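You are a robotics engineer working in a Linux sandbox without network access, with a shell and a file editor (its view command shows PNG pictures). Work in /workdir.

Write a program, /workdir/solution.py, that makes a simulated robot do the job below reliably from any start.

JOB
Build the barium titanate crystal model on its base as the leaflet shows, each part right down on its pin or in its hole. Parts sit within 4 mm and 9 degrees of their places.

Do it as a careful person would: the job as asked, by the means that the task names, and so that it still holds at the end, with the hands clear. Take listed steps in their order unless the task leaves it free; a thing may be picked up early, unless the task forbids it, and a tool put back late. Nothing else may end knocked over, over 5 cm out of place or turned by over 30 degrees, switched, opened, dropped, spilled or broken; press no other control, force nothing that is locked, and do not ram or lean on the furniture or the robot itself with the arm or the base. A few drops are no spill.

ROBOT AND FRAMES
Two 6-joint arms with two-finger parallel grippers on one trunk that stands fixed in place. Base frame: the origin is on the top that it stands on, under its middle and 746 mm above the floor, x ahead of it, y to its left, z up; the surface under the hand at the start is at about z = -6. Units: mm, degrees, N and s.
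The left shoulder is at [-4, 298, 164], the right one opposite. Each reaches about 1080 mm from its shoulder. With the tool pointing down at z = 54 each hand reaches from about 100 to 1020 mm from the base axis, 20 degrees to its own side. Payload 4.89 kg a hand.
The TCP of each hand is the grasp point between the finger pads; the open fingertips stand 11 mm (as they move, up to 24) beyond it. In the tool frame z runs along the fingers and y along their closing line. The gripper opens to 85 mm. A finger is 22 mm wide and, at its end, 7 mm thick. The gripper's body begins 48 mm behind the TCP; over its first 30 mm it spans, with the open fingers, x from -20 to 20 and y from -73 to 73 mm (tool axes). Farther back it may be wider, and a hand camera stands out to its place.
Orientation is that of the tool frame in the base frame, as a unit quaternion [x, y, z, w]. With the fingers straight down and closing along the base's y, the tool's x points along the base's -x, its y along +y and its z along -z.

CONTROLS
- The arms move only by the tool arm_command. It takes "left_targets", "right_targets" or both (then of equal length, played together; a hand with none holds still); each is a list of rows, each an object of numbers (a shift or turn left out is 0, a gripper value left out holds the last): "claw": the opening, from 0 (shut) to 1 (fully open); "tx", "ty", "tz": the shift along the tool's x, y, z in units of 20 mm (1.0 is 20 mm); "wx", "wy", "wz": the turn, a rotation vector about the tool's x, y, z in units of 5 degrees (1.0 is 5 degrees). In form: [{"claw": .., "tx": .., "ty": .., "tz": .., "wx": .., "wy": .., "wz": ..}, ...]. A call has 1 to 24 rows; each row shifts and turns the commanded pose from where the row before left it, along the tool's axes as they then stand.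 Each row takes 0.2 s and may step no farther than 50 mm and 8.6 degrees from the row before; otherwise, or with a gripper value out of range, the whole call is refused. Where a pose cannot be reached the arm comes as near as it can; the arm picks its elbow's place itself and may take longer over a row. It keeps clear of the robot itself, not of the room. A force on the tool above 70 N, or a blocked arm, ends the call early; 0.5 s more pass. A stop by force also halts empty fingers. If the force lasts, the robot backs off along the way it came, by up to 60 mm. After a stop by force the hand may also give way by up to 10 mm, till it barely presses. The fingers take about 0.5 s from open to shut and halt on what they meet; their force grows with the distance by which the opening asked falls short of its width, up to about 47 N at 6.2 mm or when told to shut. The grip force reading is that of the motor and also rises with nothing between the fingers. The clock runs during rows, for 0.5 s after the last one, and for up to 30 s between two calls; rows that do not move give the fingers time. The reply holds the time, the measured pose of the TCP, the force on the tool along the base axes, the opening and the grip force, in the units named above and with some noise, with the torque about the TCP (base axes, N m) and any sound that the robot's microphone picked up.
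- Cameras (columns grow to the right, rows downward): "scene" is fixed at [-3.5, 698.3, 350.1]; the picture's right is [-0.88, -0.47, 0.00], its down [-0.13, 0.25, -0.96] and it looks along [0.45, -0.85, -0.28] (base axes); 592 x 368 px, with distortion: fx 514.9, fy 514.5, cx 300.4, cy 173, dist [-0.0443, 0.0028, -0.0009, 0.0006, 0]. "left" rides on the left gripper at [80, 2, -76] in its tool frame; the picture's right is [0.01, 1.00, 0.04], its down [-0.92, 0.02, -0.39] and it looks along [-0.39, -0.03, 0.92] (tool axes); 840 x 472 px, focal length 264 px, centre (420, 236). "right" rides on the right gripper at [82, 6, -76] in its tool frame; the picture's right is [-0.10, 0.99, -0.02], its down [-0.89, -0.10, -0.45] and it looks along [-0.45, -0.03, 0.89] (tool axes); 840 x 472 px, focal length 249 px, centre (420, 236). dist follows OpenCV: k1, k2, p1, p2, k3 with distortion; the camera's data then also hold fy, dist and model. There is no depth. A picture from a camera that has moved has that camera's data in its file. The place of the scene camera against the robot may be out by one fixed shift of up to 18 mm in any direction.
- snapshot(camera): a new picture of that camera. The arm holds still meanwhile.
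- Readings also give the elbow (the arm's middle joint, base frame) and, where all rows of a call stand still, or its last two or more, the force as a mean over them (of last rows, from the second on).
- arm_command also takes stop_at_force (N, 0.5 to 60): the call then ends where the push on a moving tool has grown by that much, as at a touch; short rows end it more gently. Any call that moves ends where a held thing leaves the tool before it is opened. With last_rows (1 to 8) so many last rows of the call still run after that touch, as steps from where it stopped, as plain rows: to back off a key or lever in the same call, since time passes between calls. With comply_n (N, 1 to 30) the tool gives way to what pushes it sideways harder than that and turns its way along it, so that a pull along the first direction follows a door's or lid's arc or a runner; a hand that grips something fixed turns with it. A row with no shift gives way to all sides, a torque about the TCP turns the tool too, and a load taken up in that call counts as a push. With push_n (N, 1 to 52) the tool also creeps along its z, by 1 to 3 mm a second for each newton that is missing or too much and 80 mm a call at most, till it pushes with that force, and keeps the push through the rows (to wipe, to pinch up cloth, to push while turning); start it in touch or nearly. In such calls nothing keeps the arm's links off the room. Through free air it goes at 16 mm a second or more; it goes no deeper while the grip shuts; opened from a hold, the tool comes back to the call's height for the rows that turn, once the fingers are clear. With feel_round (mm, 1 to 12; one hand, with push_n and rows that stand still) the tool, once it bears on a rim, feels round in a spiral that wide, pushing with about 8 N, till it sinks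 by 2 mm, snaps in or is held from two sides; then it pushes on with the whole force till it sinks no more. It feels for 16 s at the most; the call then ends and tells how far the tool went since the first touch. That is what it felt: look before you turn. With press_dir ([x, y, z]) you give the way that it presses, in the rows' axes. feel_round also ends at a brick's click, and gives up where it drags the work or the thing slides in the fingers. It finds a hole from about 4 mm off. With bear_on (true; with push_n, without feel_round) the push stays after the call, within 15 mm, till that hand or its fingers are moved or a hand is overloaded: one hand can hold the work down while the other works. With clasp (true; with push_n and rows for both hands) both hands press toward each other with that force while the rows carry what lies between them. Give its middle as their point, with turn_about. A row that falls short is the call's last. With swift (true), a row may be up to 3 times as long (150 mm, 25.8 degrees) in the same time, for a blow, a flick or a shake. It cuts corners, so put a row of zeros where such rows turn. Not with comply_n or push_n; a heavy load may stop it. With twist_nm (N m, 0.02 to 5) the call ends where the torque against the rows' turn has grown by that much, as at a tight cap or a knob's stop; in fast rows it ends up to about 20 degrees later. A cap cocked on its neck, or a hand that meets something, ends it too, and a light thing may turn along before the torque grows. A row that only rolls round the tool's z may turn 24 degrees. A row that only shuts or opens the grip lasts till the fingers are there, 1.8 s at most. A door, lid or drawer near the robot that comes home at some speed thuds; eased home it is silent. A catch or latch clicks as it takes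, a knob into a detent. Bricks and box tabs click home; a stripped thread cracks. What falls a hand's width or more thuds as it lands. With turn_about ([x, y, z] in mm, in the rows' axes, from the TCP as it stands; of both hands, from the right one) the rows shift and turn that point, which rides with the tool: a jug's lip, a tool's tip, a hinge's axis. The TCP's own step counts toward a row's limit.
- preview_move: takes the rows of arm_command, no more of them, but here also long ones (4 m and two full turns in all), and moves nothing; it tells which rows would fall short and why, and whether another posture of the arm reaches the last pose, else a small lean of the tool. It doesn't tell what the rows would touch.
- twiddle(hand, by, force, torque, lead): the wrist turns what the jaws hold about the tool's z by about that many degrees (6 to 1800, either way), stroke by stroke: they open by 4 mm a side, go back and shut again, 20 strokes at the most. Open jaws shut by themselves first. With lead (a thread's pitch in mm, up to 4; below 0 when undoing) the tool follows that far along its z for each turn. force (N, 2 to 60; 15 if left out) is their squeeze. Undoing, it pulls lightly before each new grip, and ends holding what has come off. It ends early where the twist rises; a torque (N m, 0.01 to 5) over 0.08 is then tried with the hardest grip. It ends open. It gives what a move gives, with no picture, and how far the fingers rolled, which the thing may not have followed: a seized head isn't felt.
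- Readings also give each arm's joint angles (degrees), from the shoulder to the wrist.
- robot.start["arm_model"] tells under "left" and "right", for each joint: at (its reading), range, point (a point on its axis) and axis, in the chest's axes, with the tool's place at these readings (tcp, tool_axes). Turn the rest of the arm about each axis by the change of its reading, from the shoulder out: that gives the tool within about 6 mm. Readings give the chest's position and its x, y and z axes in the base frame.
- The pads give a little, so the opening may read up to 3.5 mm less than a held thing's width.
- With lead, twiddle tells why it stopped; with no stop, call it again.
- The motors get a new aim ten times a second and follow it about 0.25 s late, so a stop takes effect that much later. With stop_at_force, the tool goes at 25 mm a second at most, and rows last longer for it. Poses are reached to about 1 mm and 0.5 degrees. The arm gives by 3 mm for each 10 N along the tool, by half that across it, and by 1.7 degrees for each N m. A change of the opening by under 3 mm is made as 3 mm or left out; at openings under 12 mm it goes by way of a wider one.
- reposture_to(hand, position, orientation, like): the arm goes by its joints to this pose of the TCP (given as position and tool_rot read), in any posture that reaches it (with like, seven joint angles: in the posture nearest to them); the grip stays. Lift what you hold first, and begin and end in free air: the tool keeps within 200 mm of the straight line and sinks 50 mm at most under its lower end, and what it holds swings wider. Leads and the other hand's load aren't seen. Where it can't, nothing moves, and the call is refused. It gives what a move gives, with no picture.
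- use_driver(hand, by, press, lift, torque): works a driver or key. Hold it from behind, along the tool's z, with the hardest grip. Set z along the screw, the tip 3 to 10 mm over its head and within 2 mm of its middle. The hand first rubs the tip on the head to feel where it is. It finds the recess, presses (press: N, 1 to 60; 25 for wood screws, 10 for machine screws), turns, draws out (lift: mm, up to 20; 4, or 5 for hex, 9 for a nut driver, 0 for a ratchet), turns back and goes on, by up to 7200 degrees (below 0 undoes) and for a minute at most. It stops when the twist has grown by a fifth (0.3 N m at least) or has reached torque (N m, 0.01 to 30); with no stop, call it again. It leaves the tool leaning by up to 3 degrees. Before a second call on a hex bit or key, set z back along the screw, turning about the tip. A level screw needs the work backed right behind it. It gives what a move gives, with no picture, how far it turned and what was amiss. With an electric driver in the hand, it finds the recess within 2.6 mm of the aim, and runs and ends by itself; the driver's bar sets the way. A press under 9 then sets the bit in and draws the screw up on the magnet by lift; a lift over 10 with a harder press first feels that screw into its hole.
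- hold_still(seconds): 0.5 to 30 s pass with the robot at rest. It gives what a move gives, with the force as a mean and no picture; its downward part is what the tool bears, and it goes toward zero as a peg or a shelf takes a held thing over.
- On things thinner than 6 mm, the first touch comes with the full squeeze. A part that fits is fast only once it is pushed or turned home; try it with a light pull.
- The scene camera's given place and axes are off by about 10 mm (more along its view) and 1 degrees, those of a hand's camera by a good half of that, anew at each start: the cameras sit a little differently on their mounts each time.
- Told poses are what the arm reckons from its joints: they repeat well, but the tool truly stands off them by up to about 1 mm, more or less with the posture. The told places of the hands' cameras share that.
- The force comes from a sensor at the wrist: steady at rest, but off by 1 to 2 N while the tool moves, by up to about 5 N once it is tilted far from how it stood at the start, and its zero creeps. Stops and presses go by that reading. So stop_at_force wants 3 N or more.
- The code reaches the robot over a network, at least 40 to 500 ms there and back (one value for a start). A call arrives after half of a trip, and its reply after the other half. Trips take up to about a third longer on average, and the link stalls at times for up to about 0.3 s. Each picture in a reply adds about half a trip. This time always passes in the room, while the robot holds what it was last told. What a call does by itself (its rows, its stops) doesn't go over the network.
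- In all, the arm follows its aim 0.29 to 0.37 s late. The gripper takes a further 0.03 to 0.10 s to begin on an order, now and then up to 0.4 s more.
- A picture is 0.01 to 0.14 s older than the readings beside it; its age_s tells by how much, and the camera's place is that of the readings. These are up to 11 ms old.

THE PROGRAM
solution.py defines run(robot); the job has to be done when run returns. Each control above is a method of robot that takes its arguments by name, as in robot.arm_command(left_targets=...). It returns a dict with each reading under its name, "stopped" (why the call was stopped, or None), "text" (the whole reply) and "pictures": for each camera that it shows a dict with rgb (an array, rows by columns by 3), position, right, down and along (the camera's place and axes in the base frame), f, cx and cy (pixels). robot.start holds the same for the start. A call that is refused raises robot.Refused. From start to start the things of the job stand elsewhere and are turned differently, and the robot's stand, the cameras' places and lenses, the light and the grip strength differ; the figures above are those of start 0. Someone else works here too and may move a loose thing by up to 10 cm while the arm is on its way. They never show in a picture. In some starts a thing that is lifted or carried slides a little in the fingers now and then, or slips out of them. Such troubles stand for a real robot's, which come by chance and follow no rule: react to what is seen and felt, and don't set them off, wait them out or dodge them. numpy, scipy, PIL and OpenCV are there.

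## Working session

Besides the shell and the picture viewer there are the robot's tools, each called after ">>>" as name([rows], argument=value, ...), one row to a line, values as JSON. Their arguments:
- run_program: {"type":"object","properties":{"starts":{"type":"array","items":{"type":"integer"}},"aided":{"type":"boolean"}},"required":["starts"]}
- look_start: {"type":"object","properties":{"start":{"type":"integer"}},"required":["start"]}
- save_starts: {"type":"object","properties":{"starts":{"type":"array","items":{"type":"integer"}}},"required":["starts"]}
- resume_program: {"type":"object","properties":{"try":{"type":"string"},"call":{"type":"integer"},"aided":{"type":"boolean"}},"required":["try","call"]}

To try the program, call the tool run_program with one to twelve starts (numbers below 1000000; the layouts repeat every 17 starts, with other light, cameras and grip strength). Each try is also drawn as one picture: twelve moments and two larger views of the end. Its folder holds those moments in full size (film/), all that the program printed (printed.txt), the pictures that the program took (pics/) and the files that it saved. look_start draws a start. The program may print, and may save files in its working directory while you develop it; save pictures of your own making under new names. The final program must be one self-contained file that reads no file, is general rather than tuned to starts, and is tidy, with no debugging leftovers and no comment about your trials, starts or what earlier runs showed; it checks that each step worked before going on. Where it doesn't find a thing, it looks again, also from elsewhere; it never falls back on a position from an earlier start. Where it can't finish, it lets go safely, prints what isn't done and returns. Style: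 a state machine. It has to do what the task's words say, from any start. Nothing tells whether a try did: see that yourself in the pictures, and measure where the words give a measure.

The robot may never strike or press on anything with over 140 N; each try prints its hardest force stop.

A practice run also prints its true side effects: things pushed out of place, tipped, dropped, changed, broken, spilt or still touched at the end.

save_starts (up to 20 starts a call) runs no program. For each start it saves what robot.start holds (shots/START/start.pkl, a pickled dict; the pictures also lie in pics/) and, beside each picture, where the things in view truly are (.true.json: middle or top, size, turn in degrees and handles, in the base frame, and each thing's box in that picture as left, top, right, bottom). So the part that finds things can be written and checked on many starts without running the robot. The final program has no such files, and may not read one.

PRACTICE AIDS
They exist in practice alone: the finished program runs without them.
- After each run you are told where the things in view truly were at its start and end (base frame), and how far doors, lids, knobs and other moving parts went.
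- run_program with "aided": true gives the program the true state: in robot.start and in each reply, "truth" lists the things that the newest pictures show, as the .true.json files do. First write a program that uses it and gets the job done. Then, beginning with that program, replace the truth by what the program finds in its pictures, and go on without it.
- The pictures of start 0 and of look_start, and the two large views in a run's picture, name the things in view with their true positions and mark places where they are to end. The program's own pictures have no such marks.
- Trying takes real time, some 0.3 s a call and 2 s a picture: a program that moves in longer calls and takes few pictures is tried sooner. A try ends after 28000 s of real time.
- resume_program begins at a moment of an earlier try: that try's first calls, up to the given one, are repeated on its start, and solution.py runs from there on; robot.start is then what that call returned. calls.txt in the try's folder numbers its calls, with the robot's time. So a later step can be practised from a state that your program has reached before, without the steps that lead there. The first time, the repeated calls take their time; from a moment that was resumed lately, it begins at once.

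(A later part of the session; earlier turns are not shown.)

```bash
cd /workdir; cat dev/src/80_grasp.py dev/src/30_solids.py
```

```text
# ---------------------------------------------------------------- planning grasps

Grasp = namedtuple("Grasp", "hand part pose width shallow")
HOVER, LET_GO, LEAST_GAP, GOOD_GAP = 55.0, 16.0, 2.0, 8.0


def crowding(gap):
    """The cost of a narrow gap, in rows of travel."""
    return 1.5 * max(GOOD_GAP - gap, 0) ** 2


def head_up(part, pose):
    """The part, with that end counted as its top which points toward a gripper, if both ends are alike."""
    return part.reversed() if part.kind.reversible and part.axis @ pose.axes @ [-0.1, 0, 1] > 0 else part


def holds(part):
    """Where a part can be gripped: the point, the tool's yaw, the width there and the bite."""
    kind, scale = part.kind, part.scale
    if kind is FRAME:
        return [(part.centre + HALF_CELL * scale * out + shift * along, bearing(out) + side,
                 kind.grip_width * scale, kind.bite)
                for (out, along), side, shift in product(part.sides(), (90, -90), (0, 11, -11, 22, -22))]
    head, first = part.level(kind.grip_height), 0 if part.stands else bearing(part.axis)
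    by_head = [(head, first + yaw, kind.grip_width * scale, kind.bite) for yaw in range(0, 360, 15)]
    if part.stands:
        return by_head
    by_flank = [(part.level(height), first + yaw, 10.0 * scale, 11.0) for height in kind.flanks for yaw in (0, 180)]
    return by_flank + (by_head if kind.round_headed else [])


def grasp_options(rig, part):
    """Ways to put open fingers round a part, each with a cost: its awkwardness, and that fallen parts go first."""
    pitches = (0, 15, -15, 30, -30, 45) if part.stands else (0, 15, -15, 30, -30, 45, 55, 63)
    lean = swing(UP, part.axis if part.kind is FRAME or (part.stands and not part.kind.round_headed) else UP)
    can_wait = 0 if rig.scene.fallen(part) else 200
    for (point, yaw, width, bite), pitch in product(holds(part), pitches):
        axes, headroom = lean @ tool_axes(yaw, pitch), (point - rig.scene.ground(point))[2] - LEAST_GAP - 0.2
        full = bite * -axes[2, 2] + 11 * abs(axes[2, 0])
        for gap, less in product((8.0, 4.5), (0.0, 3.0, 6.0) if part.kind.drilled or not part.stands else (0.0,)):
            depth = min(full - less, headroom)
            pose = Gripper(point - (fingertip(width) - bite) * axes[:, 2] + (full - depth) * UP, axes, width + 2 * gap)
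            if norm(off_columns(pose).origin - pose.origin) > 3:
                continue
            slant = angle_between(head_up(part, pose).axis, -pose.axis) + 30 * abs(part.axis @ axes[:, 1])
            cost = abs(pitch) / 3 + slant * 2 / 3 + abs(wrap(yaw)) / 12 + 4 * (8 - gap) + 3 * (full - depth)
            cost += 3 * (norm(point - part.centre) - HALF_CELL * part.scale) if part.kind is FRAME else 0
            for hand in rig.hands:
                far = 0 if hand is rig.nearest(point) else 45
                yield cost + far + can_wait, Grasp(hand, part, pose, width, headroom < 7)


def stroke_cost(hand, pose, shut_width, obstacles):
    """The cost of crowding where fingers come down, shut or open, and go up again; None if they would touch."""
    poses = [pose, pose.opened(shut_width)]
    least = LEAST_GAP / 3 if hand.hold else LEAST_GAP  # a grasp never comes out quite as planned
    if hand.links(pose) is None or not clear(poses, obstacles, least):
        return None
    ends = [pose.moved(share * max(150 - pose.origin[2] / 3, HOVER) * UP) for share in (0, 0.5, 1)]
    if not all(hand.fits(end, [], 0, Rig.SPARE) for end in ends):
        return None
    links = clearance([link for end in ends for link in hand.links(end)], obstacles, GOOD_GAP)
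    raised = [each.moved(height * UP) for each in poses for height in (6, 30)]
    gap = clearance(raised, obstacles, GOOD_GAP)
    return crowding(gap) + crowding(links) if links > Rig.SPARE and gap > least else None


def grasps(rig, parts, can_seat):
    """Ways to take one of some parts, the best first."""
    def extra_cost(grasp):
        hand, part, pose = grasp[:3]
        if hand.links(pose) is None or not clear(hand.bodies(pose), [part], LEAST_GAP):
            return None
        cost = stroke_cost(hand, pose, grasp.width, rig.scene.obstacles(part))
        return cost if cost is None or can_seat(hand, part, pose.opened(grasp.width)) else cost + 70

    def uncovered(part):
        return clear([part.moved(height * UP) for height in range(20, 150, 5)], rig.scene.things(part), -4)

    return rig.cheapest([option for part in filter(uncovered, parts) for option in grasp_options(rig, part)], extra_cost)


def seating_pose(part, pose, goal, spin=0.0):
    """Where a gripper that holds a part has to be to have it upright at a goal, turned about the vertical by spin."""
    part = head_up(part, pose)
    rotation = turn(spin * UP) @ swing(part.axis, UP)
    if part.kind is FRAME:
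        rotation = turn(wrap(bearing(goal.axes[:, 0]) - bearing(rotation @ part.axes[:, 0]), 90) * UP) @ rotation
    return pose.moved(goal.origin - part.origin, rotation, part.origin).opened(0)


def seatings(rig, hand, part, pose, goal):
    """The poses in which a gripper can leave a part upright at a goal, the best first."""
    ends = [seating_pose(part, pose, goal, spin) for spin in range(0, 360, 90 if goal.kind is FRAME else 15)]
    options = [(abs(hand.twist(end) - hand.twist(pose)) / 30 + abs(tool_yaw(end.axes)) / 10, end) for end in ends]
    obstacles = rig.scene.obstacles(part)
    return rig.cheapest(options, lambda end: stroke_cost(hand, end.opened(pose.width + LET_GO), pose.width, obstacles))


def restings(rig, hand):
    """Poses in which the held part can be left on a tray, with how far it slides into a holder there.

    Those that leave it upright come first, then those that turn a ball part way, then those that don't turn it."""
    scene, part = rig.scene, hand.load()
    spots = [(tray, tray.at([x, y, 0])) for tray in scene.trays for x in range(-84, 85, 14) for y in range(-105, 106, 14)]

    def room(tray, spot):
        around = min(clearance_of(spot + 15 * UP, scene.obstacles(tray)[:1] + scene.loose), 90)
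        posts = min([norm(spot - tray.at([x, y, 0])) - radius for x, y, radius, _ in tray.posts]
                    + [abs(tray.local(spot)[1] - y) for y in tray.battens] + [40])
        return around + 2 * posts - norm(spot - part.centre) / 10

    spots = [spot for tray, spot in sorted(spots, key=lambda each: -room(*each))[:60:4]]
    if part.kind.shafts:
        entry = part.kind.shafts[0][1]
        places = [tray.at([x, y, max(height - entry, 0)]) for tray in scene.trays
                  for x, y, radius, height in tray.posts if radius > 5]
        places.sort(key=lambda place: norm(place - part.centre) / 10 - min(clearance_of(place, scene.loose), 90))
    else:
        entry, places = 0.0, spots
    for left_over, place in product((0, 0.3, 0.6) if part.kind.drilled else (0,), places):
        held = part.moved(0, turn(left_over * rotvec_of(swing(part.axis, UP))), part.centre)
        goal = held.moved(place - held.origin, swing(held.axis, UP))
        if clear([goal], scene.loose, 10) and clear([goal.moved(20 * UP)], scene.things(), 1):
            yield from ((pose, entry) for pose in islice(seatings(rig, hand, held, hand.gripper, goal), 3))
    lowest = min((points[:, 2] - radii).min() for points, radii in (body.cloud() for body in hand.tool(hand.aim)))
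    for spot, lift in product(spots, (1, 16)):
        pose = hand.aim.moved(spot - np.r_[part.centre[:2], lowest - lift])
        if clear(hand.tool(pose), scene.things(), 0):
            yield pose, 0.0


# ---------------------------------------------------------------- the kit

# The kit's measures in mm at scale 1; its scale is measured on the base.
HALF_CELL, HALF_PLATE, HALF_BASE, BASE_HEIGHT = 60.0, 92.0, 100.0, 21.0
TRAY_HEIGHT, BORE, CHAMFER, CHAMFER_DEPTH = 10.0, 3.2, 4.2, 1.6


@dataclass(frozen=True)
class Kind:
    """A kind of part. Heights run along its axis from its lowest point."""
    name: str
    length: float
    grip_height: float
    grip_width: float
    bite: float             # how far the fingertips reach past the grip
    shafts: tuple = ()      # (from, to, radius)
    ball: tuple = None      # (height, radius)
    shade: object = None    # the measure of the ball's colour
    flanks: tuple = ()      # where its bare shaft can be gripped when it lies
    drilled: bool = False
    reversible: bool = True

    @property
    def round_headed(self):
        return bool(self.ball) and self.ball[0] == self.grip_height


GREEN = Kind("green ball", 34.0, 17.0, 36.0, 10.5, ball=(17.0, 18.0), shade=greenness, drilled=True)
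RED = Kind("drilled red ball", 27.2, 13.6, 30.0, 8.5, ball=(13.6, 15.0), shade=redness, drilled=True)
STALK = Kind("stalked red ball", 90.0, 75.0, 30.0, 14.0, ((0, 12, 2.9), (12, 14, 6.5), (14, 61, 5)),
             ball=(75.0, 15.0), shade=redness, flanks=(28.0, 46.0), reversible=False)
CENTRE = Kind("blue centre ball", 118.0, 104.4, 13.0, 22.0,
              ((0, 12.6, 2.9), (12.6, 14.6, 6.5), (14.6, 103.4, 5), (103.4, 105.4, 6.5), (105.4, 118, 2.9)),
              ball=(59.0, 12.0), shade=blueness, flanks=(32.0, 86.0))
ROD = Kind("corner rod", 113.0, 96.0, 13.0, 22.0,
           ((0, 16, 2.9), (16, 18, 6.5), (18, 95, 5), (95, 97, 6.5), (97, 113, 2.9)), flanks=(37.0, 56.5, 76.0))
FRAME = Kind("square frame", 5.0, 2.5, 5.0, 9.0)

# The leaflet's steps in their order: the part, its lowest point on the base, and how far it slides to get there.
Seat = namedtuple("Seat", "kind place entry")
CORNERS = [(x, y) for x in (HALF_CELL, -HALF_CELL) for y in (HALF_CELL, -HALF_CELL)]
SIDES = [(HALF_CELL, 0), (0, HALF_CELL), (0, -HALF_CELL), (-HALF_CELL, 0)]
SEATS = [Seat(RED, (0, 0, 3.4), 12.0),
         *(Seat(GREEN, (*corner, 0.0), 14.5) for corner in CORNERS),
         *(Seat(STALK, (*side, 2.0), 12.0) for side in SIDES),
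         Seat(CENTRE, (0, 0, 18.0), 12.6),
         Seat(RED, (0, 0, 123.4), 12.6),
         *(Seat(ROD, (*corner, 18.0), 16.0) for corner in CORNERS),
         Seat(FRAME, (0, 0, 115.0), 16.0),
         *(Seat(GREEN, (*corner, 120.0), 11.0) for corner in CORNERS)]

Outline = namedtuple("Outline", "points tangents outward shade")


def box_distance(offsets, half):
    beyond = abs(offsets) - half
    return norm(np.maximum(beyond, 0)) + np.minimum(beyond.max(-1), 0)


def cylinder_distance(radial, height, low, high, radius):
    return box_distance(np.stack([radial, height - (low + high) / 2], -1), [radius, (high - low) / 2])


def circle(centre, axis, radius, count, shade=None, inward=False):
    first, second = across(axis)
    angles = np.linspace(0, 2 * np.pi, count, endpoint=False)[:, None]
    outward = np.cos(angles) * first + np.sin(angles) * second
    return Outline(centre + radius * outward, np.cross(axis, outward), -outward if inward else outward, shade)


def straight(start, tangent, lengths, outward, shade=None):
    points = start + np.asarray(lengths)[:, None] * tangent
    return Outline(points, np.broadcast_to(tangent, points.shape), np.broadcast_to(outward, points.shape), shade)


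def joined(outlines):
    return Outline(*(np.concatenate([line[i] for line in outlines]) for i in range(3)), outlines[0].shade)


class Solid:
    """A rigid thing with a pose. Subclasses give its signed distance in its own axes and its outlines."""
    middle, radius = np.zeros(3), 1e4
    swell = 0.0  # pixels by which shading and blur may move its whole outline in or out

    def __init__(self, origin, axes, scale=1.0):
        self.origin, self.axes, self.scale = np.array(origin, float), np.array(axes, float), scale

    @property
    def axis(self):
        return self.axes[:, 2]

    def at(self, local):
        return self.origin + self.scale * np.asarray(local, float) @ self.axes.T

    def local(self, points):
        return (points - self.origin) @ self.axes / self.scale

    def bounds(self):
        return self.at(self.middle), self.radius * self.scale

    def distance(self, points):
        return self.own_distance(self.local(points)) * self.scale

    def moved(self, shift, rotation=np.eye(3), pivot=None):
        """A copy, turned about the pivot and then shifted."""
        pivot = self.origin if pivot is None else pivot
        other = copy(self)
        other.origin, other.axes = pivot + rotation @ (self.origin - pivot) + shift, rotation @ self.axes
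        return other

    def carried(self, old, new):
        """A copy that has gone along with something from its old pose to its new one."""
        return self.moved(new.origin - old.origin, new.axes @ old.axes.T, old.origin)

    def sides(self):
        """Outward direction and tangent of each of the four sides."""
        x, y = self.axes[:, 0], self.axes[:, 1]
        return (x, y), (y, -x), (-x, -y), (-y, x)


class Box(Solid):
    def __init__(self, origin, axes, half):
        super().__init__(origin, axes)
        self.half = np.array(half, float)
        self.radius = norm(self.half)

    def own_distance(self, local):
        return box_distance(local, self.half)


class Base(Solid):
    """The model's base; its origin is the middle of the white plate."""
    HALF, radius = np.full(2, HALF_BASE), 145.0

    @property
    def table(self):
        return self.origin[2] - BASE_HEIGHT * self.scale

    def own_distance(self, local):
        folded, height = abs(local[..., :2]), local[..., 2]
        pins = np.minimum(norm(folded), norm(folded - HALF_CELL))
        sockets = np.minimum(norm(folded - [HALF_CELL, 0]), norm(folded - [0, HALF_CELL]))
        board = box_distance(local + UP * BASE_HEIGHT / 2, [HALF_BASE, HALF_BASE, BASE_HEIGHT / 2])
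        return np.minimum.reduce([board, cylinder_distance(pins, height, 0, 15, 3),
                                  cylinder_distance(sockets, height, 0, 14, 8)])

    def outlines(self, eye):
        lines = []
        for out, along in self.sides():
            for offset, lengths, dark_side in ((HALF_CELL - 2, np.r_[-50:-13:6, 14:51:6], out),
                                               (HALF_CELL + 2, np.r_[-50:-13:6, 14:51:6], -out),
                                               (HALF_PLATE, np.r_[-84:85:8], out)):
                lines.append(straight(self.origin + self.scale * offset * out, along, self.scale * lengths,
                                      dark_side, brightness))
        return [joined(lines)]


class Part(Solid):
    """A ball or rod of the kit, round about its z axis."""

    def __init__(self, kind, origin, axes, scale):
        super().__init__(origin, axes, scale)
        self.kind = kind
        self.middle, self.radius = UP * kind.length / 2, kind.length / 2 + 3

    def level(self, height):
        return self.at(UP * height)

    @property
    def centre(self):
        return self.at(self.middle)

    @property
    def tilt(self):
        return angle_between(self.axis, UP)

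    @property
    def stands(self):
        return self.tilt < 10

    @property
    def swell(self):
        """A ball's rim is shaded, and the sides of a lying shaft mirror the ground."""
        return 0.5 if self.kind.drilled or not self.stands else 0.0

    def feet(self):
        """The points that go onto pins or into holes."""
        return self.origin[None]

    def reversed(self):
        return self.moved(0, turn(180 * self.axes[:, 0]), self.centre)

    def own_distance(self, local):
        radial, height = norm(local[..., :2]), local[..., 2]
        distances = [cylinder_distance(radial, height, *shaft) for shaft in self.kind.shafts]
        if self.kind.ball:
            ball = np.hypot(radial, height - self.kind.ball[0]) - self.kind.ball[1]
            distances.append(np.maximum(ball, 6 - radial) if self.kind.drilled else ball)
        return np.minimum.reduce(distances)

    def cloud(self):
        """Spheres that fill the part: centres and radii."""
        beads = [(h, radius) for low, high, radius in self.kind.shafts for h in np.arange(low + 1, high, 5)]
        heights, radii = np.array(beads + ([self.kind.ball] if self.kind.ball else [])).T
        return self.at(heights[:, None] * UP), radii * self.scale

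    def bore(self, eye):
        """The outline of the dark bore, as far as the chamfer's rim lets it show."""
        end = self.axis * np.sign((eye - self.centre) @ self.axis)
        mouth = self.centre + self.kind.length / 2 * self.scale * end
        rim = circle(CHAMFER_DEPTH * ((eye - mouth) / ((eye - mouth) @ end) - end), end, BORE, 16, brightness, True)
        shown = unit(rim.points) * np.minimum(norm(rim.points), CHAMFER)[:, None]
        return rim._replace(points=mouth + self.scale * shown)

    def outlines(self, eye):
        kind, scale, lines = self.kind, self.scale, []
        if kind.ball:
            centre, radius = self.level(kind.ball[0]), kind.ball[1] * scale
            sine, toward = radius / norm(eye - centre), unit(eye - centre)
            rim = circle(centre + radius * sine * toward, toward, radius * np.sqrt(1 - sine ** 2), 48, kind.shade)
            whole = abs((rim.points - centre) @ self.axis) < 0.9 * radius
            lines.append(Outline(*(values[whole] for values in rim[:3]), rim.shade))
            if kind.drilled and abs(toward @ self.axis) > 0.6:
                lines.append(self.bore(eye))
        side, metal = unit(np.cross(self.axis, eye - self.origin)), []
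        for low, high, radius in kind.shafts:
            if high - low < 3:
                for height, sign in ((low, -1), (high, 1)):
                    rim = circle(self.level(height), self.axis, radius * scale, 20)
                    rays = eye - rim.points
                    outer = (rays * rim.outward).sum(1) * sign * (rays @ self.axis) < 0
                    metal.append(Outline(*(values[outer] for values in rim[:3]), None))
            else:
                lengths = scale * np.arange(low + 1.5, high - 1, 2.5 if radius > 4 else 1.5)
                metal += [straight(self.origin + radius * scale * out, self.axis, lengths, out) for out in (side, -side)]
        return lines + ([joined(metal)] if metal else [])


class Frame(Part):
    """The square frame; its origin is the middle of its underside."""
    HALF_BAR, RING, HOLE = 2.5, 8.0, 4.5

    def __init__(self, origin, axes, scale):
        super().__init__(FRAME, origin, axes, scale)
        self.radius = 96.0

    def own_distance(self, local):
        folded = abs(local[..., :2])
        from_ring = norm(folded - HALF_CELL)
        flat = np.minimum(abs(box_distance(folded, HALF_CELL)) - self.HALF_BAR, from_ring - self.RING)
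        beyond = np.stack([np.maximum(flat, self.HOLE - from_ring),
                           abs(local[..., 2] - FRAME.length / 2) - FRAME.length / 2], -1)
        return norm(np.maximum(beyond, 0)) + np.minimum(beyond.max(-1), 0)

    def feet(self):
        return np.array([self.origin + HALF_CELL * self.scale * (out + along) for out, along in self.sides()])

    def cloud(self):
        lengths = np.arange(-HALF_CELL, HALF_CELL, 6)
        points = [self.centre + self.scale * (HALF_CELL * out + lengths[:, None] * along) for out, along in self.sides()]
        return np.concatenate(points), np.tile(np.where(lengths == -HALF_CELL, self.RING, 3.5), 4)

    def outlines(self, eye):
        lines, scale = [], self.scale
        for (out, along), ring in zip(self.sides(), self.feet()):
            for sign in (1, -1):
                start = self.origin + scale * (HALF_CELL + sign * self.HALF_BAR) * out
                lines.append(straight(start, along, scale * np.r_[-49:50:4.9], sign * out))
            lines.append(circle(ring, self.axis, self.RING * scale, 20))
        flat = joined(lines)
        from_above = (eye - self.origin) @ self.axis > 0
        upper = (((eye - flat.points) * flat.outward).sum(1) < 0) == from_above
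        points = flat.points + upper[:, None] * FRAME.length * scale * self.axis
        free = self.distance(flat.points + flat.outward + self.axis) > 0.5
        return [Outline(points[free], flat.tangents[free], flat.outward[free], None)]


class Tray(Solid):
    """A wooden tray; its origin is the middle of its top. Posts are (x, y, radius, height) on it."""
    HALF = np.array([114.1, 139.0])
    radius, posts, battens = 185.0, (), ()

    def own_distance(self, local):
        distances = [box_distance(local + UP * TRAY_HEIGHT / 2, [*self.HALF, TRAY_HEIGHT / 2])]
        distances += [box_distance(local - [0, y, 6.5], [75, 4, 6.5]) for y in self.battens]
        distances += [cylinder_distance(norm(local[..., :2] - [x, y]), local[..., 2], 0, height, radius)
                      for x, y, radius, height in self.posts]
        return np.minimum.reduce(distances)

    def outlines(self, eye):
        lines = []
        for i, (out, along) in enumerate(self.sides()):
            start = self.origin + self.scale * self.HALF[i % 2] * out
            if (eye - start) @ out > 0:
                start = start - UP * TRAY_HEIGHT * self.scale
            lines.append(straight(start, along, self.scale * self.HALF[1 - i % 2] * np.r_[-0.9:0.91:0.1], out, warmth))
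        return [joined(lines)]


class BallTray(Tray):
    posts = (*((x, y, 2.5, 11) for x in (-78, -6) for y in (-105, -35, 35, 105)),
             (72, -85, 2.5, 11), (72, 85, 2.5, 11), (72, 0, 9, 14))


class RodTray(Tray):
    posts = tuple((x, y, 9, height) for x in (-90, -30, 30, 90) for y, height in ((45, 17), (110, 14)))
    battens = (-97, -27)
```

```bash
cd /workdir; cat dev/src/70_rig.py; cat tmp/h_slip.py; cat dev/build.py; cat dev/lg.sh
```

```text
# ---------------------------------------------------------------- both arms in the scene

class Scene:
    """What is known of the workplace."""

    def __init__(self):
        self.base = None
        self.room, self.trays, self.loose, self.placed = [], [], [], {}

    def things(self, *apart):
        """The kit's pieces, apart from some."""
        things = [self.base, *self.trays, *self.loose, *self.placed.values()]
        return [thing for thing in things if thing is not None and thing not in apart]

    def obstacles(self, *apart):
        return [*self.things(*apart), *self.room]

    def ground(self, points):
        """The points of the table, the trays or the base that lie under some points."""
        under = np.array(points, float)
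        under[..., 2] = self.base.table
        for board in [*self.trays, self.base]:
            over = (abs(board.local(under)[..., :2]) < board.HALF).all(-1)
            under[..., 2] = np.where(over, board.origin[2], under[..., 2])
        return under

    def lacking(self, more=()):
        """The kinds of which not all parts are known, even with some more."""
        known = Counter(part.kind for part in [*self.loose, *self.placed.values(), *more])
        return Counter(seat.kind for seat in SEATS) - known

    def fallen(self, part):
        return not part.stands or clearance_of(part.origin, self.trays) > 15

    def strays(self, *apart):
        """The loose parts that lie in or against the model, apart from some."""
        return [part for part in self.loose if part not in apart and self.fallen(part)
                and abs(self.base.local(part.centre)[:2]).max() < HALF_BASE + 45]

    def next_seat(self):
        return next((seat for seat in SEATS if seat not in self.placed), None)

    def seated(self, seat):
        """A part as it is to sit in a seat."""
        pose = self.base.at(seat.place), self.base.axes, self.base.scale
        return Frame(*pose) if seat.kind is FRAME else Part(seat.kind, *pose)

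    def unseat(self, seat):
        self.loose.append(self.placed.pop(seat))

    def sits(self, part, seat):
        """Whether a part is right down in a seat."""
        away = part.centre - self.seated(seat).centre
        note("offset", away, part.tilt) if norm(away) < 20 else 0
        return (part.kind is seat.kind and norm(away[:2]) < 3.2 and -4.5 < away[2] < 2.8
                and part.tilt < (2 if seat.kind is FRAME else 8))

    def shows(self, seat, views):
        """Whether some views show the part in a seat to be right down."""
        part = self.placed[seat]
        found = seek(part, views, self.things(part), [1, 1, 2, 1.5, 1.5, 0.5], part.centre)
        note("shown", part.kind.name, found.support, found.count)
        return found.support > SURE and self.sits(found.thing, seat)

    def move_base(self, base):
        self.placed = {seat: part.carried(self.base, base) for seat, part in self.placed.items()}
        self.base = base

    def follow_base(self, views):
        others = self.things(self.base)
        found = max((fit_base(self.base, view, others) for view in views), key=lambda each: each.support * each.count)
        found = fit(found.thing, views, others, [1, 1, 1, 0, 0, 1], reaches=(3, 2))
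        note("follow base", found.thing.origin - self.base.origin, found.support, found.count)
        if found.support > 0.55 and found.count > 150:
            self.move_base(found.thing)

    def gone(self, view):
        """The nearby loose parts whose places a view shows to be empty."""
        fits = {part: fit(part, [view], self.things(part), [1, 1, 1, 0, 0, 0], reaches=(3, 2))
                for part in self.loose if norm(part.centre - view.eye) < 300}
        note("neighbours", *(f"{part.kind.name[:2]}{found.support:.2f}" for part, found in fits.items() if found.count > 35))
        return [part for part, found in fits.items() if found.count > 35 and found.support < 0.22]

    def review(self, views, centre):
        """Bring all that is known of the place round a centre up to date."""
        def near(thing, reach=165):
            return abs(thing.bounds()[0] - centre)[:2].max() < reach

        if near(self.base):
            self.follow_base(views)
        for part in list(filter(near, self.loose)):
            self.loose.remove(part)
            self.loose += refind(part, views, self.things())
        for index, tray in enumerate(self.trays):
            if near(tray, 200):
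                board, score = find_tray(views, tray.origin, 280, tray.scale, self.things(tray))
                note("tray", board.origin, score)
                if score > 0.6 and (norm(board.origin - tray.origin) > 2 or not tray.posts):
                    self.trays[index] = board
        self.loose += find_parts(views, centre, 190, self)
        self.trays = [tray if tray.posts or not near(tray, 200) else furnish(tray, views, self.loose)
                      for tray in self.trays]
        for seat, part in product(SEATS, self.loose):
            if seat not in self.placed and self.sits(part, seat):
                self.loose.remove(part)
                self.placed[seat] = self.seated(seat)


def camera_pose(eye, target, yaw, width):
    """A gripper with its camera at the eye, leaning no more than is needed to have the target well in view."""
    x, y, z = tool_axes(yaw).T @ unit(target - eye)
    pitch = np.degrees(np.arctan2(x, np.hypot(y, z))) + 7
    roll = -np.degrees(np.arctan2(y, z))
    axes = tool_axes(yaw) @ turn([roll - np.clip(roll, -30, 30), 0, 0]) @ turn([0, pitch - np.clip(pitch, -12, 0), 0])
    return Gripper(eye - axes @ CAMERA_PLACE, axes, width)


def framed(pose, points):
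    """Which points the camera of a gripper has in view, clear of its fingers."""
    x, y, z = (pose.local(points) - CAMERA_PLACE).T
    return (x < 0.22 * z) & (x > -0.72 * z) & (abs(y) < 1.2 * z)


class Rig:
    """Moves the two arms about without touching the scene or each other, and takes pictures."""
    MARGIN, SPARE, ARM_MARGIN = 15.0, 3.0, 25.0

    def __init__(self, robot, scene):
        self.robot, self.scene = robot, scene
        self.hands = [Hand(robot, "left"), Hand(robot, "right")]
        self.random, self.variety = np.random.default_rng(0), 0.0

    def other(self, hand):
        return self.hands[hand is self.hands[0]]

    def nearest(self, point):
        return self.hands[int(point[1] < self.scene.base.origin[1] - 1)]

    def pause(self):
        """Let things come to rest, and take fresh readings."""
        reply = self.robot.hold_still(seconds=1.5)
        for hand in self.hands:
            hand.read(reply)

    def picture(self, hand):
        picture = self.robot.snapshot(camera=hand.side)["pictures"][hand.side]
        return View(picture, hand.mount, [body for each in self.hands for body in each.silhouette()])

    def cheapest(self, options, extra_cost=lambda option: 0):
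        """Pairs of cost and option give the options in the order of their whole cost.

        The extra cost is worked out only as needed, and None rules an option out.
        The variety shuffles the order a little, so that a second attempt differs from the first."""
        queue = [(cost + self.variety * self.random.random(), False, index) for index, (cost, _) in enumerate(options)]
        heapq.heapify(queue)
        while queue:
            cost, whole, index = heapq.heappop(queue)
            if whole:
                yield options[index][1]
            elif (extra := extra_cost(options[index][1])) is not None:
                heapq.heappush(queue, (cost + extra, True, index))

    def doubtful(self):
        """The space over the trays, as long as a part may stand there unseen."""
        unseen = self.scene.lacking(hand.load() for hand in self.hands if hand.hold)
        return [Box(tray.origin, tray.axes, [*(Tray.HALF + 5), 122]) for tray in self.scene.trays if unseen]

    def ways(self, hand, start, goal):
        """Lists of poses that lead up, across as low as is safe, and down to a goal: direct, then by a detour."""
        obstacles, doubtful, wide = self.scene.obstacles(), self.doubtful(), max(start.width, goal.width)

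        def free(poses):
            return all(clear(hand.tool(pose), doubtful, self.MARGIN)
                       and hand.fits(pose.opened(wide), obstacles, self.MARGIN, *leeway) for pose in poses)

        heights = max(start.origin[2], goal.origin[2]) + np.array([0, 25, 50, 80, 110, 150, 200, 270])
        levels = [[pose.moved((height - pose.origin[2]) * UP) for pose in (start, goal)] for height in heights]
        for leeway, detour in product(((8, 18), (0, 26), (0, 5)), (False, True)):
            for first, last in filter(free, [[start, goal], *levels]):
                middle = hand.between(first, last, 0.5)
                hub = middle.moved((hand.foot + [340, -170 * hand.sign, 0] - middle.wrist) * [1, 1, 0])
                crossing = hand.leg(first, hub) + hand.leg(hub, last) if detour else hand.leg(first, last)
                ascent, descent = hand.leg(start, first), hand.leg(last, goal)
                if (free(crossing) and all(hand.fits(pose, obstacles, 1.5) for pose in descent)
                        and all(hand.fits(pose, obstacles, -20, -3) for pose in ascent)):
                    yield [*ascent, *crossing, *descent] or [goal]
                    break

    def routes(self, hand, goal):
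        """The ways of a hand to a goal. Out of a corner they first lead back to where it has been before."""
        if not hand.fits(goal, self.scene.obstacles(), self.SPARE, self.SPARE):
            return
        cornered = True
        for way in self.ways(hand, hand.aim, goal):
            cornered = False
            yield way
        for stop in [stop.opened(hand.aim.width) for stop in hand.stops if cornered and self.roomy(hand, stop)]:
            for back in islice(self.ways(hand, hand.aim, stop), 1):
                yield from (back + way for way in islice(self.ways(hand, stop, goal), 1))

    def apart(self, hand, poses, bodies):
        return all(clear(hand.bodies(pose), bodies, self.ARM_MARGIN) for pose in poses)

    def step_aside(self, hand, goal):
        """Go to a goal if there is a way past the other arm as it stands."""
        other = self.other(hand)
        for route in self.routes(hand, goal):
            if self.apart(hand, route[2:], other.bodies(other.aim)) and hand.can_follow(route):
                self.drive(hand, route)
                return True
        return False

    def make_way(self, hand, poses):
        """Take the other arm out of the way of some poses of a hand. False if that can't be done."""
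        other = self.other(hand)
        if self.apart(hand, poses, other.bodies(other.aim)):
            return True
        places = [other.foot + reach * heading(other.sign * angle) + height * UP for reach in (340, 430, 530)
                  for angle in (-40, -25, -10, 5, 25) for height in (220, 330, 460)]
        places.sort(key=lambda place: norm(place - other.aim.origin))
        rests = (Gripper(place, tool_axes(0), other.aim.width) for place in places)
        return any(self.apart(hand, poses[::-1], other.bodies(rest)) and self.step_aside(other, rest) for rest in rests)

    def drive(self, hand, route):
        hand.stops = [hand.aim, *hand.stops[:2]]
        if not hand.follow(route):
            raise Setback(f"the {hand.side} arm was stopped on its way")

    def try_move(self, hand, goal, above=0.0):
        """Go to a goal, or to some height above it, if there is a way all the way down to it."""
        descent = [off_columns(goal.moved(height * UP)) for height in (55, 35, 15, 0) if height < above]
        for route in self.routes(hand, off_columns(goal.moved(above * UP))):
            if self.make_way(hand, [*route[2:], route[-1], *descent]) and hand.can_follow(route, descent):
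                self.drive(hand, route)
                return True
        return False

    def withdraw(self, hand):
        """Take a hand high up on its own side of the base."""
        aside = self.scene.base.origin[1] + 280 * hand.sign
        return any(self.try_move(hand, Gripper([ahead, aside, 300], tool_axes(0), hand.aim.width)) for ahead in (350, 420))

    def effort(self, hand, pose):
        """About how many rows it takes to get to a pose."""
        return max(norm(pose.origin - hand.aim.origin) / 45, abs(hand.twist(pose) - hand.twist(hand.aim)) / 8)

    def look_around(self, centre, spin=0.0):
        """Views of a place from four sides, or from as near to these as a hand gets, that cover it all over."""
        hand, views = self.nearest(centre), []
        if norm((self.other(hand).aim.origin - centre)[:2]) < 250:
            self.withdraw(self.other(hand))
        points = centre + np.array(list(product((-110, -40, 40, 110), (-125, -45, 45, 125), (5, 95))))
        wanted = np.ones(len(points))
        for side in spin + hand.sign * np.array([-50, -130, 130, 50]):
            options = []
            for out, height, shift in product((210, 150, 90, 30, -60), (260, 320), (0, -25, 25, -55, 55)):
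                eye = centre + out * heading(side + shift) + height * UP
                for yaw in range(-90, 91, 30) if all(norm(eye - view.eye) > 70 for view in views) else ():
                    pose = camera_pose(eye, centre + 30 * UP, yaw, MAX_WIDTH)
                    awkward = height + abs(out - 160) + 2 * abs(shift) + angle_between(pose.axis, -UP)
                    missed = wanted @ ~framed(pose, points) / wanted.sum()
                    options.append((self.effort(hand, pose) + awkward / 4 + 120 * missed, pose))
            if any(self.try_move(hand, pose) for pose in self.cheapest(options) if self.roomy(hand, pose)):
                views.append(self.picture(hand))
                wanted[framed(hand.aim, points)] /= 2
        return views

    def roomy(self, hand, pose):
        return hand.fits(pose, [*self.scene.obstacles(), *self.doubtful()], self.MARGIN + self.SPARE, 3 * self.SPARE)

    def watch(self, hand, part, elsewhere=False):
        """A view of a part from the other hand's camera, across the line of sight of this hand's own."""
        other, scene = self.other(hand), self.scene
        screens, target = [*scene.things(part), part, hand.gripper], (2 * part.centre + scene.base.origin) / 3
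        sight = unit(hand.gripper.at(CAMERA_PLACE) - part.origin)

        def dimness(eye):
            shown = unhidden(eye, joined(part.outlines(eye)).points, screens).mean()
            sine = norm(np.cross(sight, unit(eye - part.origin)))
            return norm(eye - part.centre) / max(sine, 0.01) / max(shown, 0.01) ** 0.5 / 3

        present = other.aim.at(CAMERA_PLACE)
        ideal = camera_pose(present, target, other.facing(other.aim) + other.twist(other.aim), 0)
        stay = angle_between(ideal.axis, other.aim.axis) < 16 and not self.variety
        options = [(dimness(present) - 40, other.aim)] if stay else []
        for angle, out, height in product(range(-100, 101, 25), (190, 250, 330), (150, 200, 250, 320)):
            eye = np.r_[part.centre[:2], scene.base.origin[2] + height] + out * heading(other.sign * 100 + angle)
            cost = dimness(eye)
            for yaw in (-45, 0, 45):
                pose = camera_pose(eye, target, yaw, 20)
                options.append((cost + self.effort(other, pose) + angle_between(pose.axis, -UP) / 3, pose))
        strokes = [hand.aim.moved(height * UP) for height in (-40, 0, 50)]
        options = [(cost + 200 * (elsewhere and norm(pose.at(CAMERA_PLACE) - present) < 130), pose)
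                   for cost, pose in options if framed(pose, part.centre)]
        for pose in self.cheapest(options):
            if pose is other.aim or (self.roomy(other, pose) and self.apart(hand, strokes, other.bodies(pose))
                                     and self.step_aside(other, pose)):
                return self.picture(other)
        raise Setback("there is no place to watch from")



Builder.PATIENCE = 5
_PLAN = {(372,20):[0,1,2,3,4,10], (302,-35):[5,6,7,8], (380,-115):[9,10,16,17], (345,-159):[11,12,13,14], (381,-28):[15,16,17,18,19],
         (339,-64):[1,2,3,4,16,17,18,19], (396,6):[11,12,13,14,15], (295,-84):[0,2,4,9,10,12]}
_slip = dict(done=set(), armed=False, rng=None)
_carry, _drive = Builder.carry, Rig.drive
def carry(self):
    key = min(_PLAN, key=lambda k: norm(self.scene.base.origin[:2] - k)); n = SEATS.index(self.seat)
    _slip['rng'] = _slip['rng'] or np.random.default_rng(int(abs(self.scene.base.origin.sum()) * 1000))
    _slip['armed'] = n in _PLAN[key] and n not in _slip['done']; _slip['done'].add(n); _slip['n'] = n
    return _carry(self)
def drive(self, hand, route):
    if not (_slip['armed'] and hand.hold): return _drive(self, hand, route)
    _slip['armed'] = False; k = int(_slip['rng'].integers(1, len(route) - 2)); w = hand.gripper.width + 14
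    first = max(k + 3 - 24, 0)
    if first: hand.follow(route[:first])
    hand.follow([*route[first:k], *(p.opened(w) for p in route[k:k + 3])]); hand.open_to(0)
    print('DROP', _slip['n'], hand.load().kind.name, (hand.load(route[k + 1]).centre - self.scene.base.origin).round(), len(_DEV['calls']))
    note('!! DROP', _slip['n'])
    raise Setback('slip')
Builder.carry, Rig.drive = carry, drive
import glob,sys,re
s=''.join(open(f).read() for f in sorted(glob.glob('/workdir/dev/src/*.py')))
if 'final' in sys.argv: s=''.join(l for l in s.splitlines(True) if not l.strip().startswith('note('))
else:
    s+=open('/workdir/dev/devtail.py').read()
    for f in sys.argv[1:]: s+=open(f).read()
open('/workdir/solution.py','w').write(s); compile(s,'solution.py','exec'); print(s.count('\n'),'lines')
#!/bin/bash
# lg.sh run from to [pattern]
awk -v a=$2 -v b=$3 '{n=substr($1,2)+0; if(n>=a&&n<=b)print}' runs/$1/out.txt | grep -E "${4:-.}" | sed -E 's/err \[[^]]*\] \[[^]]*\] //; s/\[\(.(Rod|Ball)Tray[^]]*\] //; s/; the commanded.*//; s/ +/ /g' | cut -c1-${5:-170}
```

```bash
cd /workdir; cat dev/src/60_arm.py; cat dev/rv.py; cat dev/util.py | head -70
```

```text
# ---------------------------------------------------------------- one arm

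MAST = Link(np.array([10.0, 0.0, 50.0]), np.array([-155.0, 0.0, 810.0]), 42)
COLUMNS = [Link(np.array([60.0, y, 0.0]), np.array([60.0, y, SHOULDER_HEIGHT]), 62) for y in (420.0, -420.0)]
GIVE = 0.3  # mm that the arm yields to each newton


class Setback(Exception):
    """A step has gone wrong; the text says how."""


def off_columns(pose):
    """A pose, moved out of the zone round the columns' feet from which the robot keeps its fingers."""
    for column in COLUMNS:
        out = (pose.origin - column.start) * [1, 1, 0]
        least = np.interp(pose.origin[2], [26, 42, 90, 115], [114, 132, 132, 112])
        pose = pose.moved(max(least - norm(out), 0) * unit(out))
    return pose


class Hand:
    """One arm: its readings, the pose last commanded, the part that it holds, and the shape of its links."""

    def __init__(self, robot, side):
        self.robot, self.side = robot, side
        self.sign = 1 if side == "left" else -1
        self.column, self.other_column = COLUMNS[::self.sign]
        self.foot = self.column.start
        self.mount = Mount()
        self.hold, self.stops = None, []
        self.read(robot.start)
        self.aim = self.gripper

    def read(self, reply):
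        axes = Rotation.from_quat(reply[self.side + "_tool_rot"]).as_matrix()
        self.gripper = Gripper(reply[self.side + "_position"], axes, reply[self.side + "_grip_width"])
        self.force = np.array(reply[self.side + "_wrist_force"])

    def take(self, part):
        """Note that a part now sits so in the fingers."""
        self.hold = (part, self.gripper)

    def load(self, pose=None):
        """The held part, with the gripper as it stands or at another pose."""
        return self.hold[0].carried(self.hold[1], pose or self.gripper)

    def radius(self, pose):
        return norm((pose.wrist - self.foot)[:2])

    def facing(self, pose):
        aside = np.arcsin(min(WRIST_ASIDE / self.radius(pose), 1))
        return bearing(pose.wrist - self.foot) + self.sign * np.degrees(aside)

    def twist(self, pose):
        return wrap(tool_yaw(swing(pose.axis, -UP) @ pose.axes) - self.facing(pose))

    def links(self, pose):
        """The arm's links from its column outward, or None where the pose is out of easy reach."""
        ahead, left = heading(self.facing(pose)), heading(self.facing(pose) + 90)
        inward, shoulder = -self.sign * left, self.foot + SHOULDER_HEIGHT * UP
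        onward = unit(np.cross(pose.axis, left))
        knuckle = pose.wrist - 100 * onward
        out, up = (knuckle - shoulder) @ ahead, (knuckle - shoulder)[2]
        span = np.hypot(out, up)
        if self.radius(pose) < 165 or not 150 < span < 800:
            return None
        rise = np.arctan2(up, out) + np.arccos((UPPER_ARM ** 2 + span ** 2 - FOREARM ** 2) / (2 * UPPER_ARM * span))
        elbow = shoulder + UPPER_ARM * (np.cos(rise) * ahead + np.sin(rise) * UP)
        return [Link(shoulder + 38 * inward, shoulder + 158 * inward, 60),
                Link(shoulder + 138 * inward, elbow + 138 * inward, 50),
                Link(elbow + 138 * inward, elbow + 7 * inward, 58),
                Link(elbow + 7 * inward, knuckle - 127 * inward, 38),
                Link(knuckle - 157 * inward, knuckle, 40),
                Link(knuckle - 20 * onward, pose.wrist, 40),
                Link(pose.wrist - 20 * pose.axis, pose.wrist + 40 * pose.axis, 40)]

    def tool(self, pose):
        """The gripper at a pose, with what it holds."""
        return [pose.opened(self.gripper.width), self.load(pose)] if self.hold else [pose]

    def bodies(self, pose):
        return [*self.tool(pose), *(self.links(pose) or [])]

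    def silhouette(self):
        """The gripper and the links as they stand."""
        return [self.gripper, self.column, *(self.links(self.gripper) or [])]

    def fits(self, pose, obstacles, margin, spare=0.0, own_margin=5.0):
        """Whether the arm can take a pose with room to spare for its links, and the tool a margin from obstacles."""
        links = self.links(pose)
        if links is None or abs(self.twist(pose)) > 160 - spare:
            return False
        tool, trunk = self.tool(pose), [*COLUMNS, *links[:4], MAST]
        return (clear(links, [MAST, self.other_column, *obstacles], spare)
                and clear(tool, trunk, own_margin + spare) and clear(tool, obstacles, margin))

    def between(self, start, goal, share):
        """A pose on the way from one to another that neither winds the wrist too far nor brings it too near."""
        def blend(value):
            return (1 - share) * value(start) + share * value(goal)

        yaw = blend(lambda pose: self.facing(pose) + self.twist(pose))
        axes = swing(-UP, blend(lambda pose: pose.axis)) @ tool_axes(yaw)
        pose = Gripper(blend(lambda pose: pose.origin), axes, goal.width)
        lack = min(self.radius(start), self.radius(goal), 280) - self.radius(pose)
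        return off_columns(pose.moved(max(lack, 0) * heading(bearing(pose.wrist - self.foot))))

    def leg(self, start, goal, step=None):
        """Poses for the rows from one pose to another, easing in and out."""
        step = step or (30.0 if self.hold else 45.0)
        count = max(int(norm(goal.origin - start.origin) / step), 1)
        while count < 200:
            speeds = np.minimum((np.minimum(np.arange(count), np.arange(count)[::-1]) + 0.7) / 2.4, 1)
            poses = [self.between(start, goal, share) for share in np.cumsum(speeds) / speeds.sum()]
            haste = max(max(norm(b.origin - a.origin) / step, norm(rotvec_of(a.axes.T @ b.axes)) / 8.2) / speed
                        for a, b, speed in zip([off_columns(start), *poses], poses, speeds))
            if haste <= 1:
                return poses if haste > 0.001 else []
            count = max(count + 1, int(haste * speeds.sum()))
        raise Setback(f"the {self.side} arm has no smooth way")

    def rows(self, poses):
        """The robot's argument that leads the commanded pose through some poses."""
        rows = []
        for last, pose in zip([self.aim, *poses], poses):
            steps = np.r_[(pose.origin - last.origin) @ last.axes / 20, rotvec_of(last.axes.T @ pose.axes) / 5]
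            rows.append(dict(zip(("tx", "ty", "tz", "wx", "wy", "wz"), steps.tolist())))
            if pose.width != last.width:
                rows[-1]["claw"] = pose.width / MAX_WIDTH
        return {self.side + "_targets": rows}

    def can_follow(self, poses, descent=()):
        sample = poses[::-(len(poses) // (24 - len(descent)) + 1)][::-1]
        text = self.robot.preview_move(**self.rows([*sample, *descent]))["text"]
        note("preview", text[:200], poses[-1].origin) if "fall short" in text else 0
        return "fall short" not in text

    def follow(self, poses, **options):
        """Play poses as rows. False if the tool was stopped on the way."""
        for first in range(0, len(poses), 24):
            chunk = poses[first:first + 24]
            reply = self.robot.arm_command(**self.rows(chunk), **options)
            self.read(reply)
            self.aim = chunk[-1]
            note(self.side, len(chunk), "t", reply["t"], self.aim.origin, "err", self.gripper.origin - self.aim.origin, rotvec_of(self.gripper.axes @ self.aim.axes.T), "F", self.force, "w", self.gripper.width, reply["stopped"], extras(reply))
            if reply["stopped"] is not None or norm(self.gripper.origin - self.aim.origin) > 6:
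                self.track(1.0)
                return False
            self.track(0.3 if norm(self.force) < 3 else 0.1)
        return True

    def track(self, gain):
        """Draw the reckoned aim toward the readings, since the rows' small errors add up."""
        rotation = turn(gain * rotvec_of(self.gripper.axes @ self.aim.axes.T))
        self.aim = self.aim.moved(gain * (self.gripper.origin - self.aim.origin), rotation)

    def go(self, goal, step=None, **options):
        return self.follow(self.leg(self.aim, goal, step), **options)

    def rise(self, height, step=12.0):
        return self.go(self.aim.moved(height * UP), step)

    def open_to(self, width):
        self.follow([self.aim.opened(width)] * 2)


exec(open('dev/util.py').read())
import time
# replay surveys: rv.py run n [n...]
note=lambda *a:print('  ',*['%.2f'%x if isinstance(x,float) else x for x in a]) if a[0] not in('tray','offset','follow base') else 0
R=Replay('runs/'+sys.argv[1])
for n in map(int,sys.argv[2:]):
    vs=R.views(n); b=R.state(n); sc=b.scene; t=time.time(); sc.review(vs,b.to_survey[0]); print(n,b.to_survey[0],[k.name for k in sc.lacking().elements()],'%.0fs'%(time.time()-t))
save([draw(v,sc.loose,sc.things(),sc=.9)[::-1,::-1] for v in vs],nc=2)
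import pickle,sys,json,glob,os
for f in sorted(glob.glob('/workdir/dev/src/*.py')): exec(compile(open(f).read(),f,'exec'))
exec(open('/workdir/dev/devtail.py').read())
def loadpic(path,mount):
    p=json.load(open(path.replace('.png','.json'))); p['rgb']=cv2.imread(path)[...,::-1].copy(); return View(p,mount)
def mounts0():
    o=pickle.load(open('/workdir/tmp/cal0.pkl','rb')); M={}
    for s in o: M[s]=Mount(); M[s].set(o[s][1][:len(M[s].error)])
    return M
def side_rect(v,p,z0,z1,w=22,sc=8,k=1.0):
    d=np.array(p,float)-v.eye; d[2]=0; t=np.cross(unit(d),UP)
    us=np.arange(-w,w,1/sc); zs=np.arange(z1,z0,-1/sc)
    P=np.array(p)+k*(us[None,:,None]*t+zs[:,None,None]*UP)
    im=cv2.remap(v.rgb,v.project(P).astype(np.float32),None,cv2.INTER_CUBIC).clip(0,255).astype(np.uint8)
    for z in range(int(np.ceil(z0)),int(z1)+1):
        y=int(round((z1-z)*sc)); cv2.line(im,(0,y),(14 if z%5==0 else 5,y),(255,255,0),1)
        if z%5==0: cv2.putText(im,str(z),(16,y+4),0,.4,(255,255,0),1); im[min(y,len(im)-1),::8]=(255,255,0)
    for u in range(-w,w+1):
        x=int(round((u+w)*sc)); cv2.line(im,(x,0),(x,14 if u%5==0 else 5),(255,255,0),1)
        if u%5==0: im[::8,min(x,im.shape[1]-1)]=(255,255,0) if u else (255,0,255)
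    return im
def top_rect(v,c,w,sc=4,grid=10):
    us=np.arange(-w,w,1/sc); P=np.array(c,float)-us[:,None,None]*np.array([1,0,0])-us[None,:,None]*np.array([0,1,0])
    im=cv2.remap(v.rgb,v.project(P).astype(np.float32),None,cv2.INTER_CUBIC).clip(0,255).astype(np.uint8)
    for u in range(-(w//grid)*grid,w,grid):
        x=int(round((u+w)*sc)); im[::6,x]=(255,255,0); im[x,::6]=(255,255,0)
        if u%(2*grid)==0: cv2.putText(im,str(int(c[1]-u)),(x-12,10),0,.35,(255,0,255),1); cv2.putText(im,str(int(c[0]-u)),(0,x+3),0,.35,(255,0,255),1)
    return im
def save(ims,path='tmp/a.png',nc=99):
    rows=[ims[i:i+nc] for i in range(0,len(ims),nc)]; R=[]
    for r in rows:
        h=max(i.shape[0] for i in r); R.append(np.hstack([np.pad(i,((0,h-i.shape[0]),(0,2),(0,0))) for i in r]))
    w=max(r.shape[1] for r in R)
    cv2.imwrite(path,np.vstack([np.pad(r,((0,2),(0,w-r.shape[1]),(0,0))) for r in R])[...,::-1].astype(np.uint8))
S6=(1,3,4,5,6,8,9,10,11,13,15,16)
def data6(s):
    L=pickle.load(open(f'/workdir/runs/006_start{s}/log.pkl','rb')); C=pickle.load(open('/workdir/tmp/cal6.pkl','rb'))[s]
    M={}
    for side in C: M[side]=Mount(); M[side].set(C[side][0]); M[side].gains=C[side][1]
    def V(tag,side=None): return [View(l['pic'],M[l['side']],[Gripper(*h) for h in l['hands'].values()]) for l in L if l['tag']==tag and side in (None,l['side'])]
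    T={}
    for l in L:
        for t in l['truth']: T[(t['name'],tuple(t['centre']))]=t
    return V,Base(*C['right'][2:]),list(T.values())
def draw(v,things,solids=(),sc=1,crop=None,col=(255,255,0)):
    im=cv2.resize(v.rgb,None,fx=sc,fy=sc,interpolation=cv2.INTER_CUBIC).clip(0,255).astype(np.uint8)
    for t in things:
        for o in t.outlines(v.eye):
            px=v.project(o.points[v.sees(o.points,[t,*solids])])
            for u,w in np.round((px+.5)*sc-.5).astype(int): im[w,u]=col
    if crop is not None:
        c=(v.project(np.array(crop[0],float))*sc).astype(int); w,h=crop[1:]
        im=np.pad(im,((h,h),(w,w),(0,0))); c=np.clip(c,0,[im.shape[1]-2*w,im.shape[0]-2*h]); im=im[c[1]:c[1]+2*h,c[0]:c[0]+2*w]
    return im

class Replay:
    class Refused(Exception): pass
    def __init__(s,folder):
        s.folder=folder; s.calls,s.states=pickle.load(open(folder+'/rec.pkl','rb')); s.i=0
        fs=sorted((f for f in glob.glob(folder+'/pics/*.png') if not os.path.basename(f).startswith('000_')),key=lambda f:int(os.path.basename(f).split('_')[0]))
        idx=[i for i,c in enumerate(s.calls) if c[0]=='snapshot']; s.files=dict(zip(idx,fs[-len(idx):]))
    def reply(s,i):
        rep=dict(s.calls[i][2])
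        if i in s.files: rep['pictures']={c:dict(p,rgb=cv2.imread(s.files[i])[...,::-1]) for c,p in rep['pictures'].items()}
        return rep
    def state(s,n):
        s.i=s.states[n][0]; return loads(s.states[n][2],s)
    def views(s,n):
        """the views taken during state n"""
        b=s.state(min(n+1,len(s.states)-1)); out=[]
```

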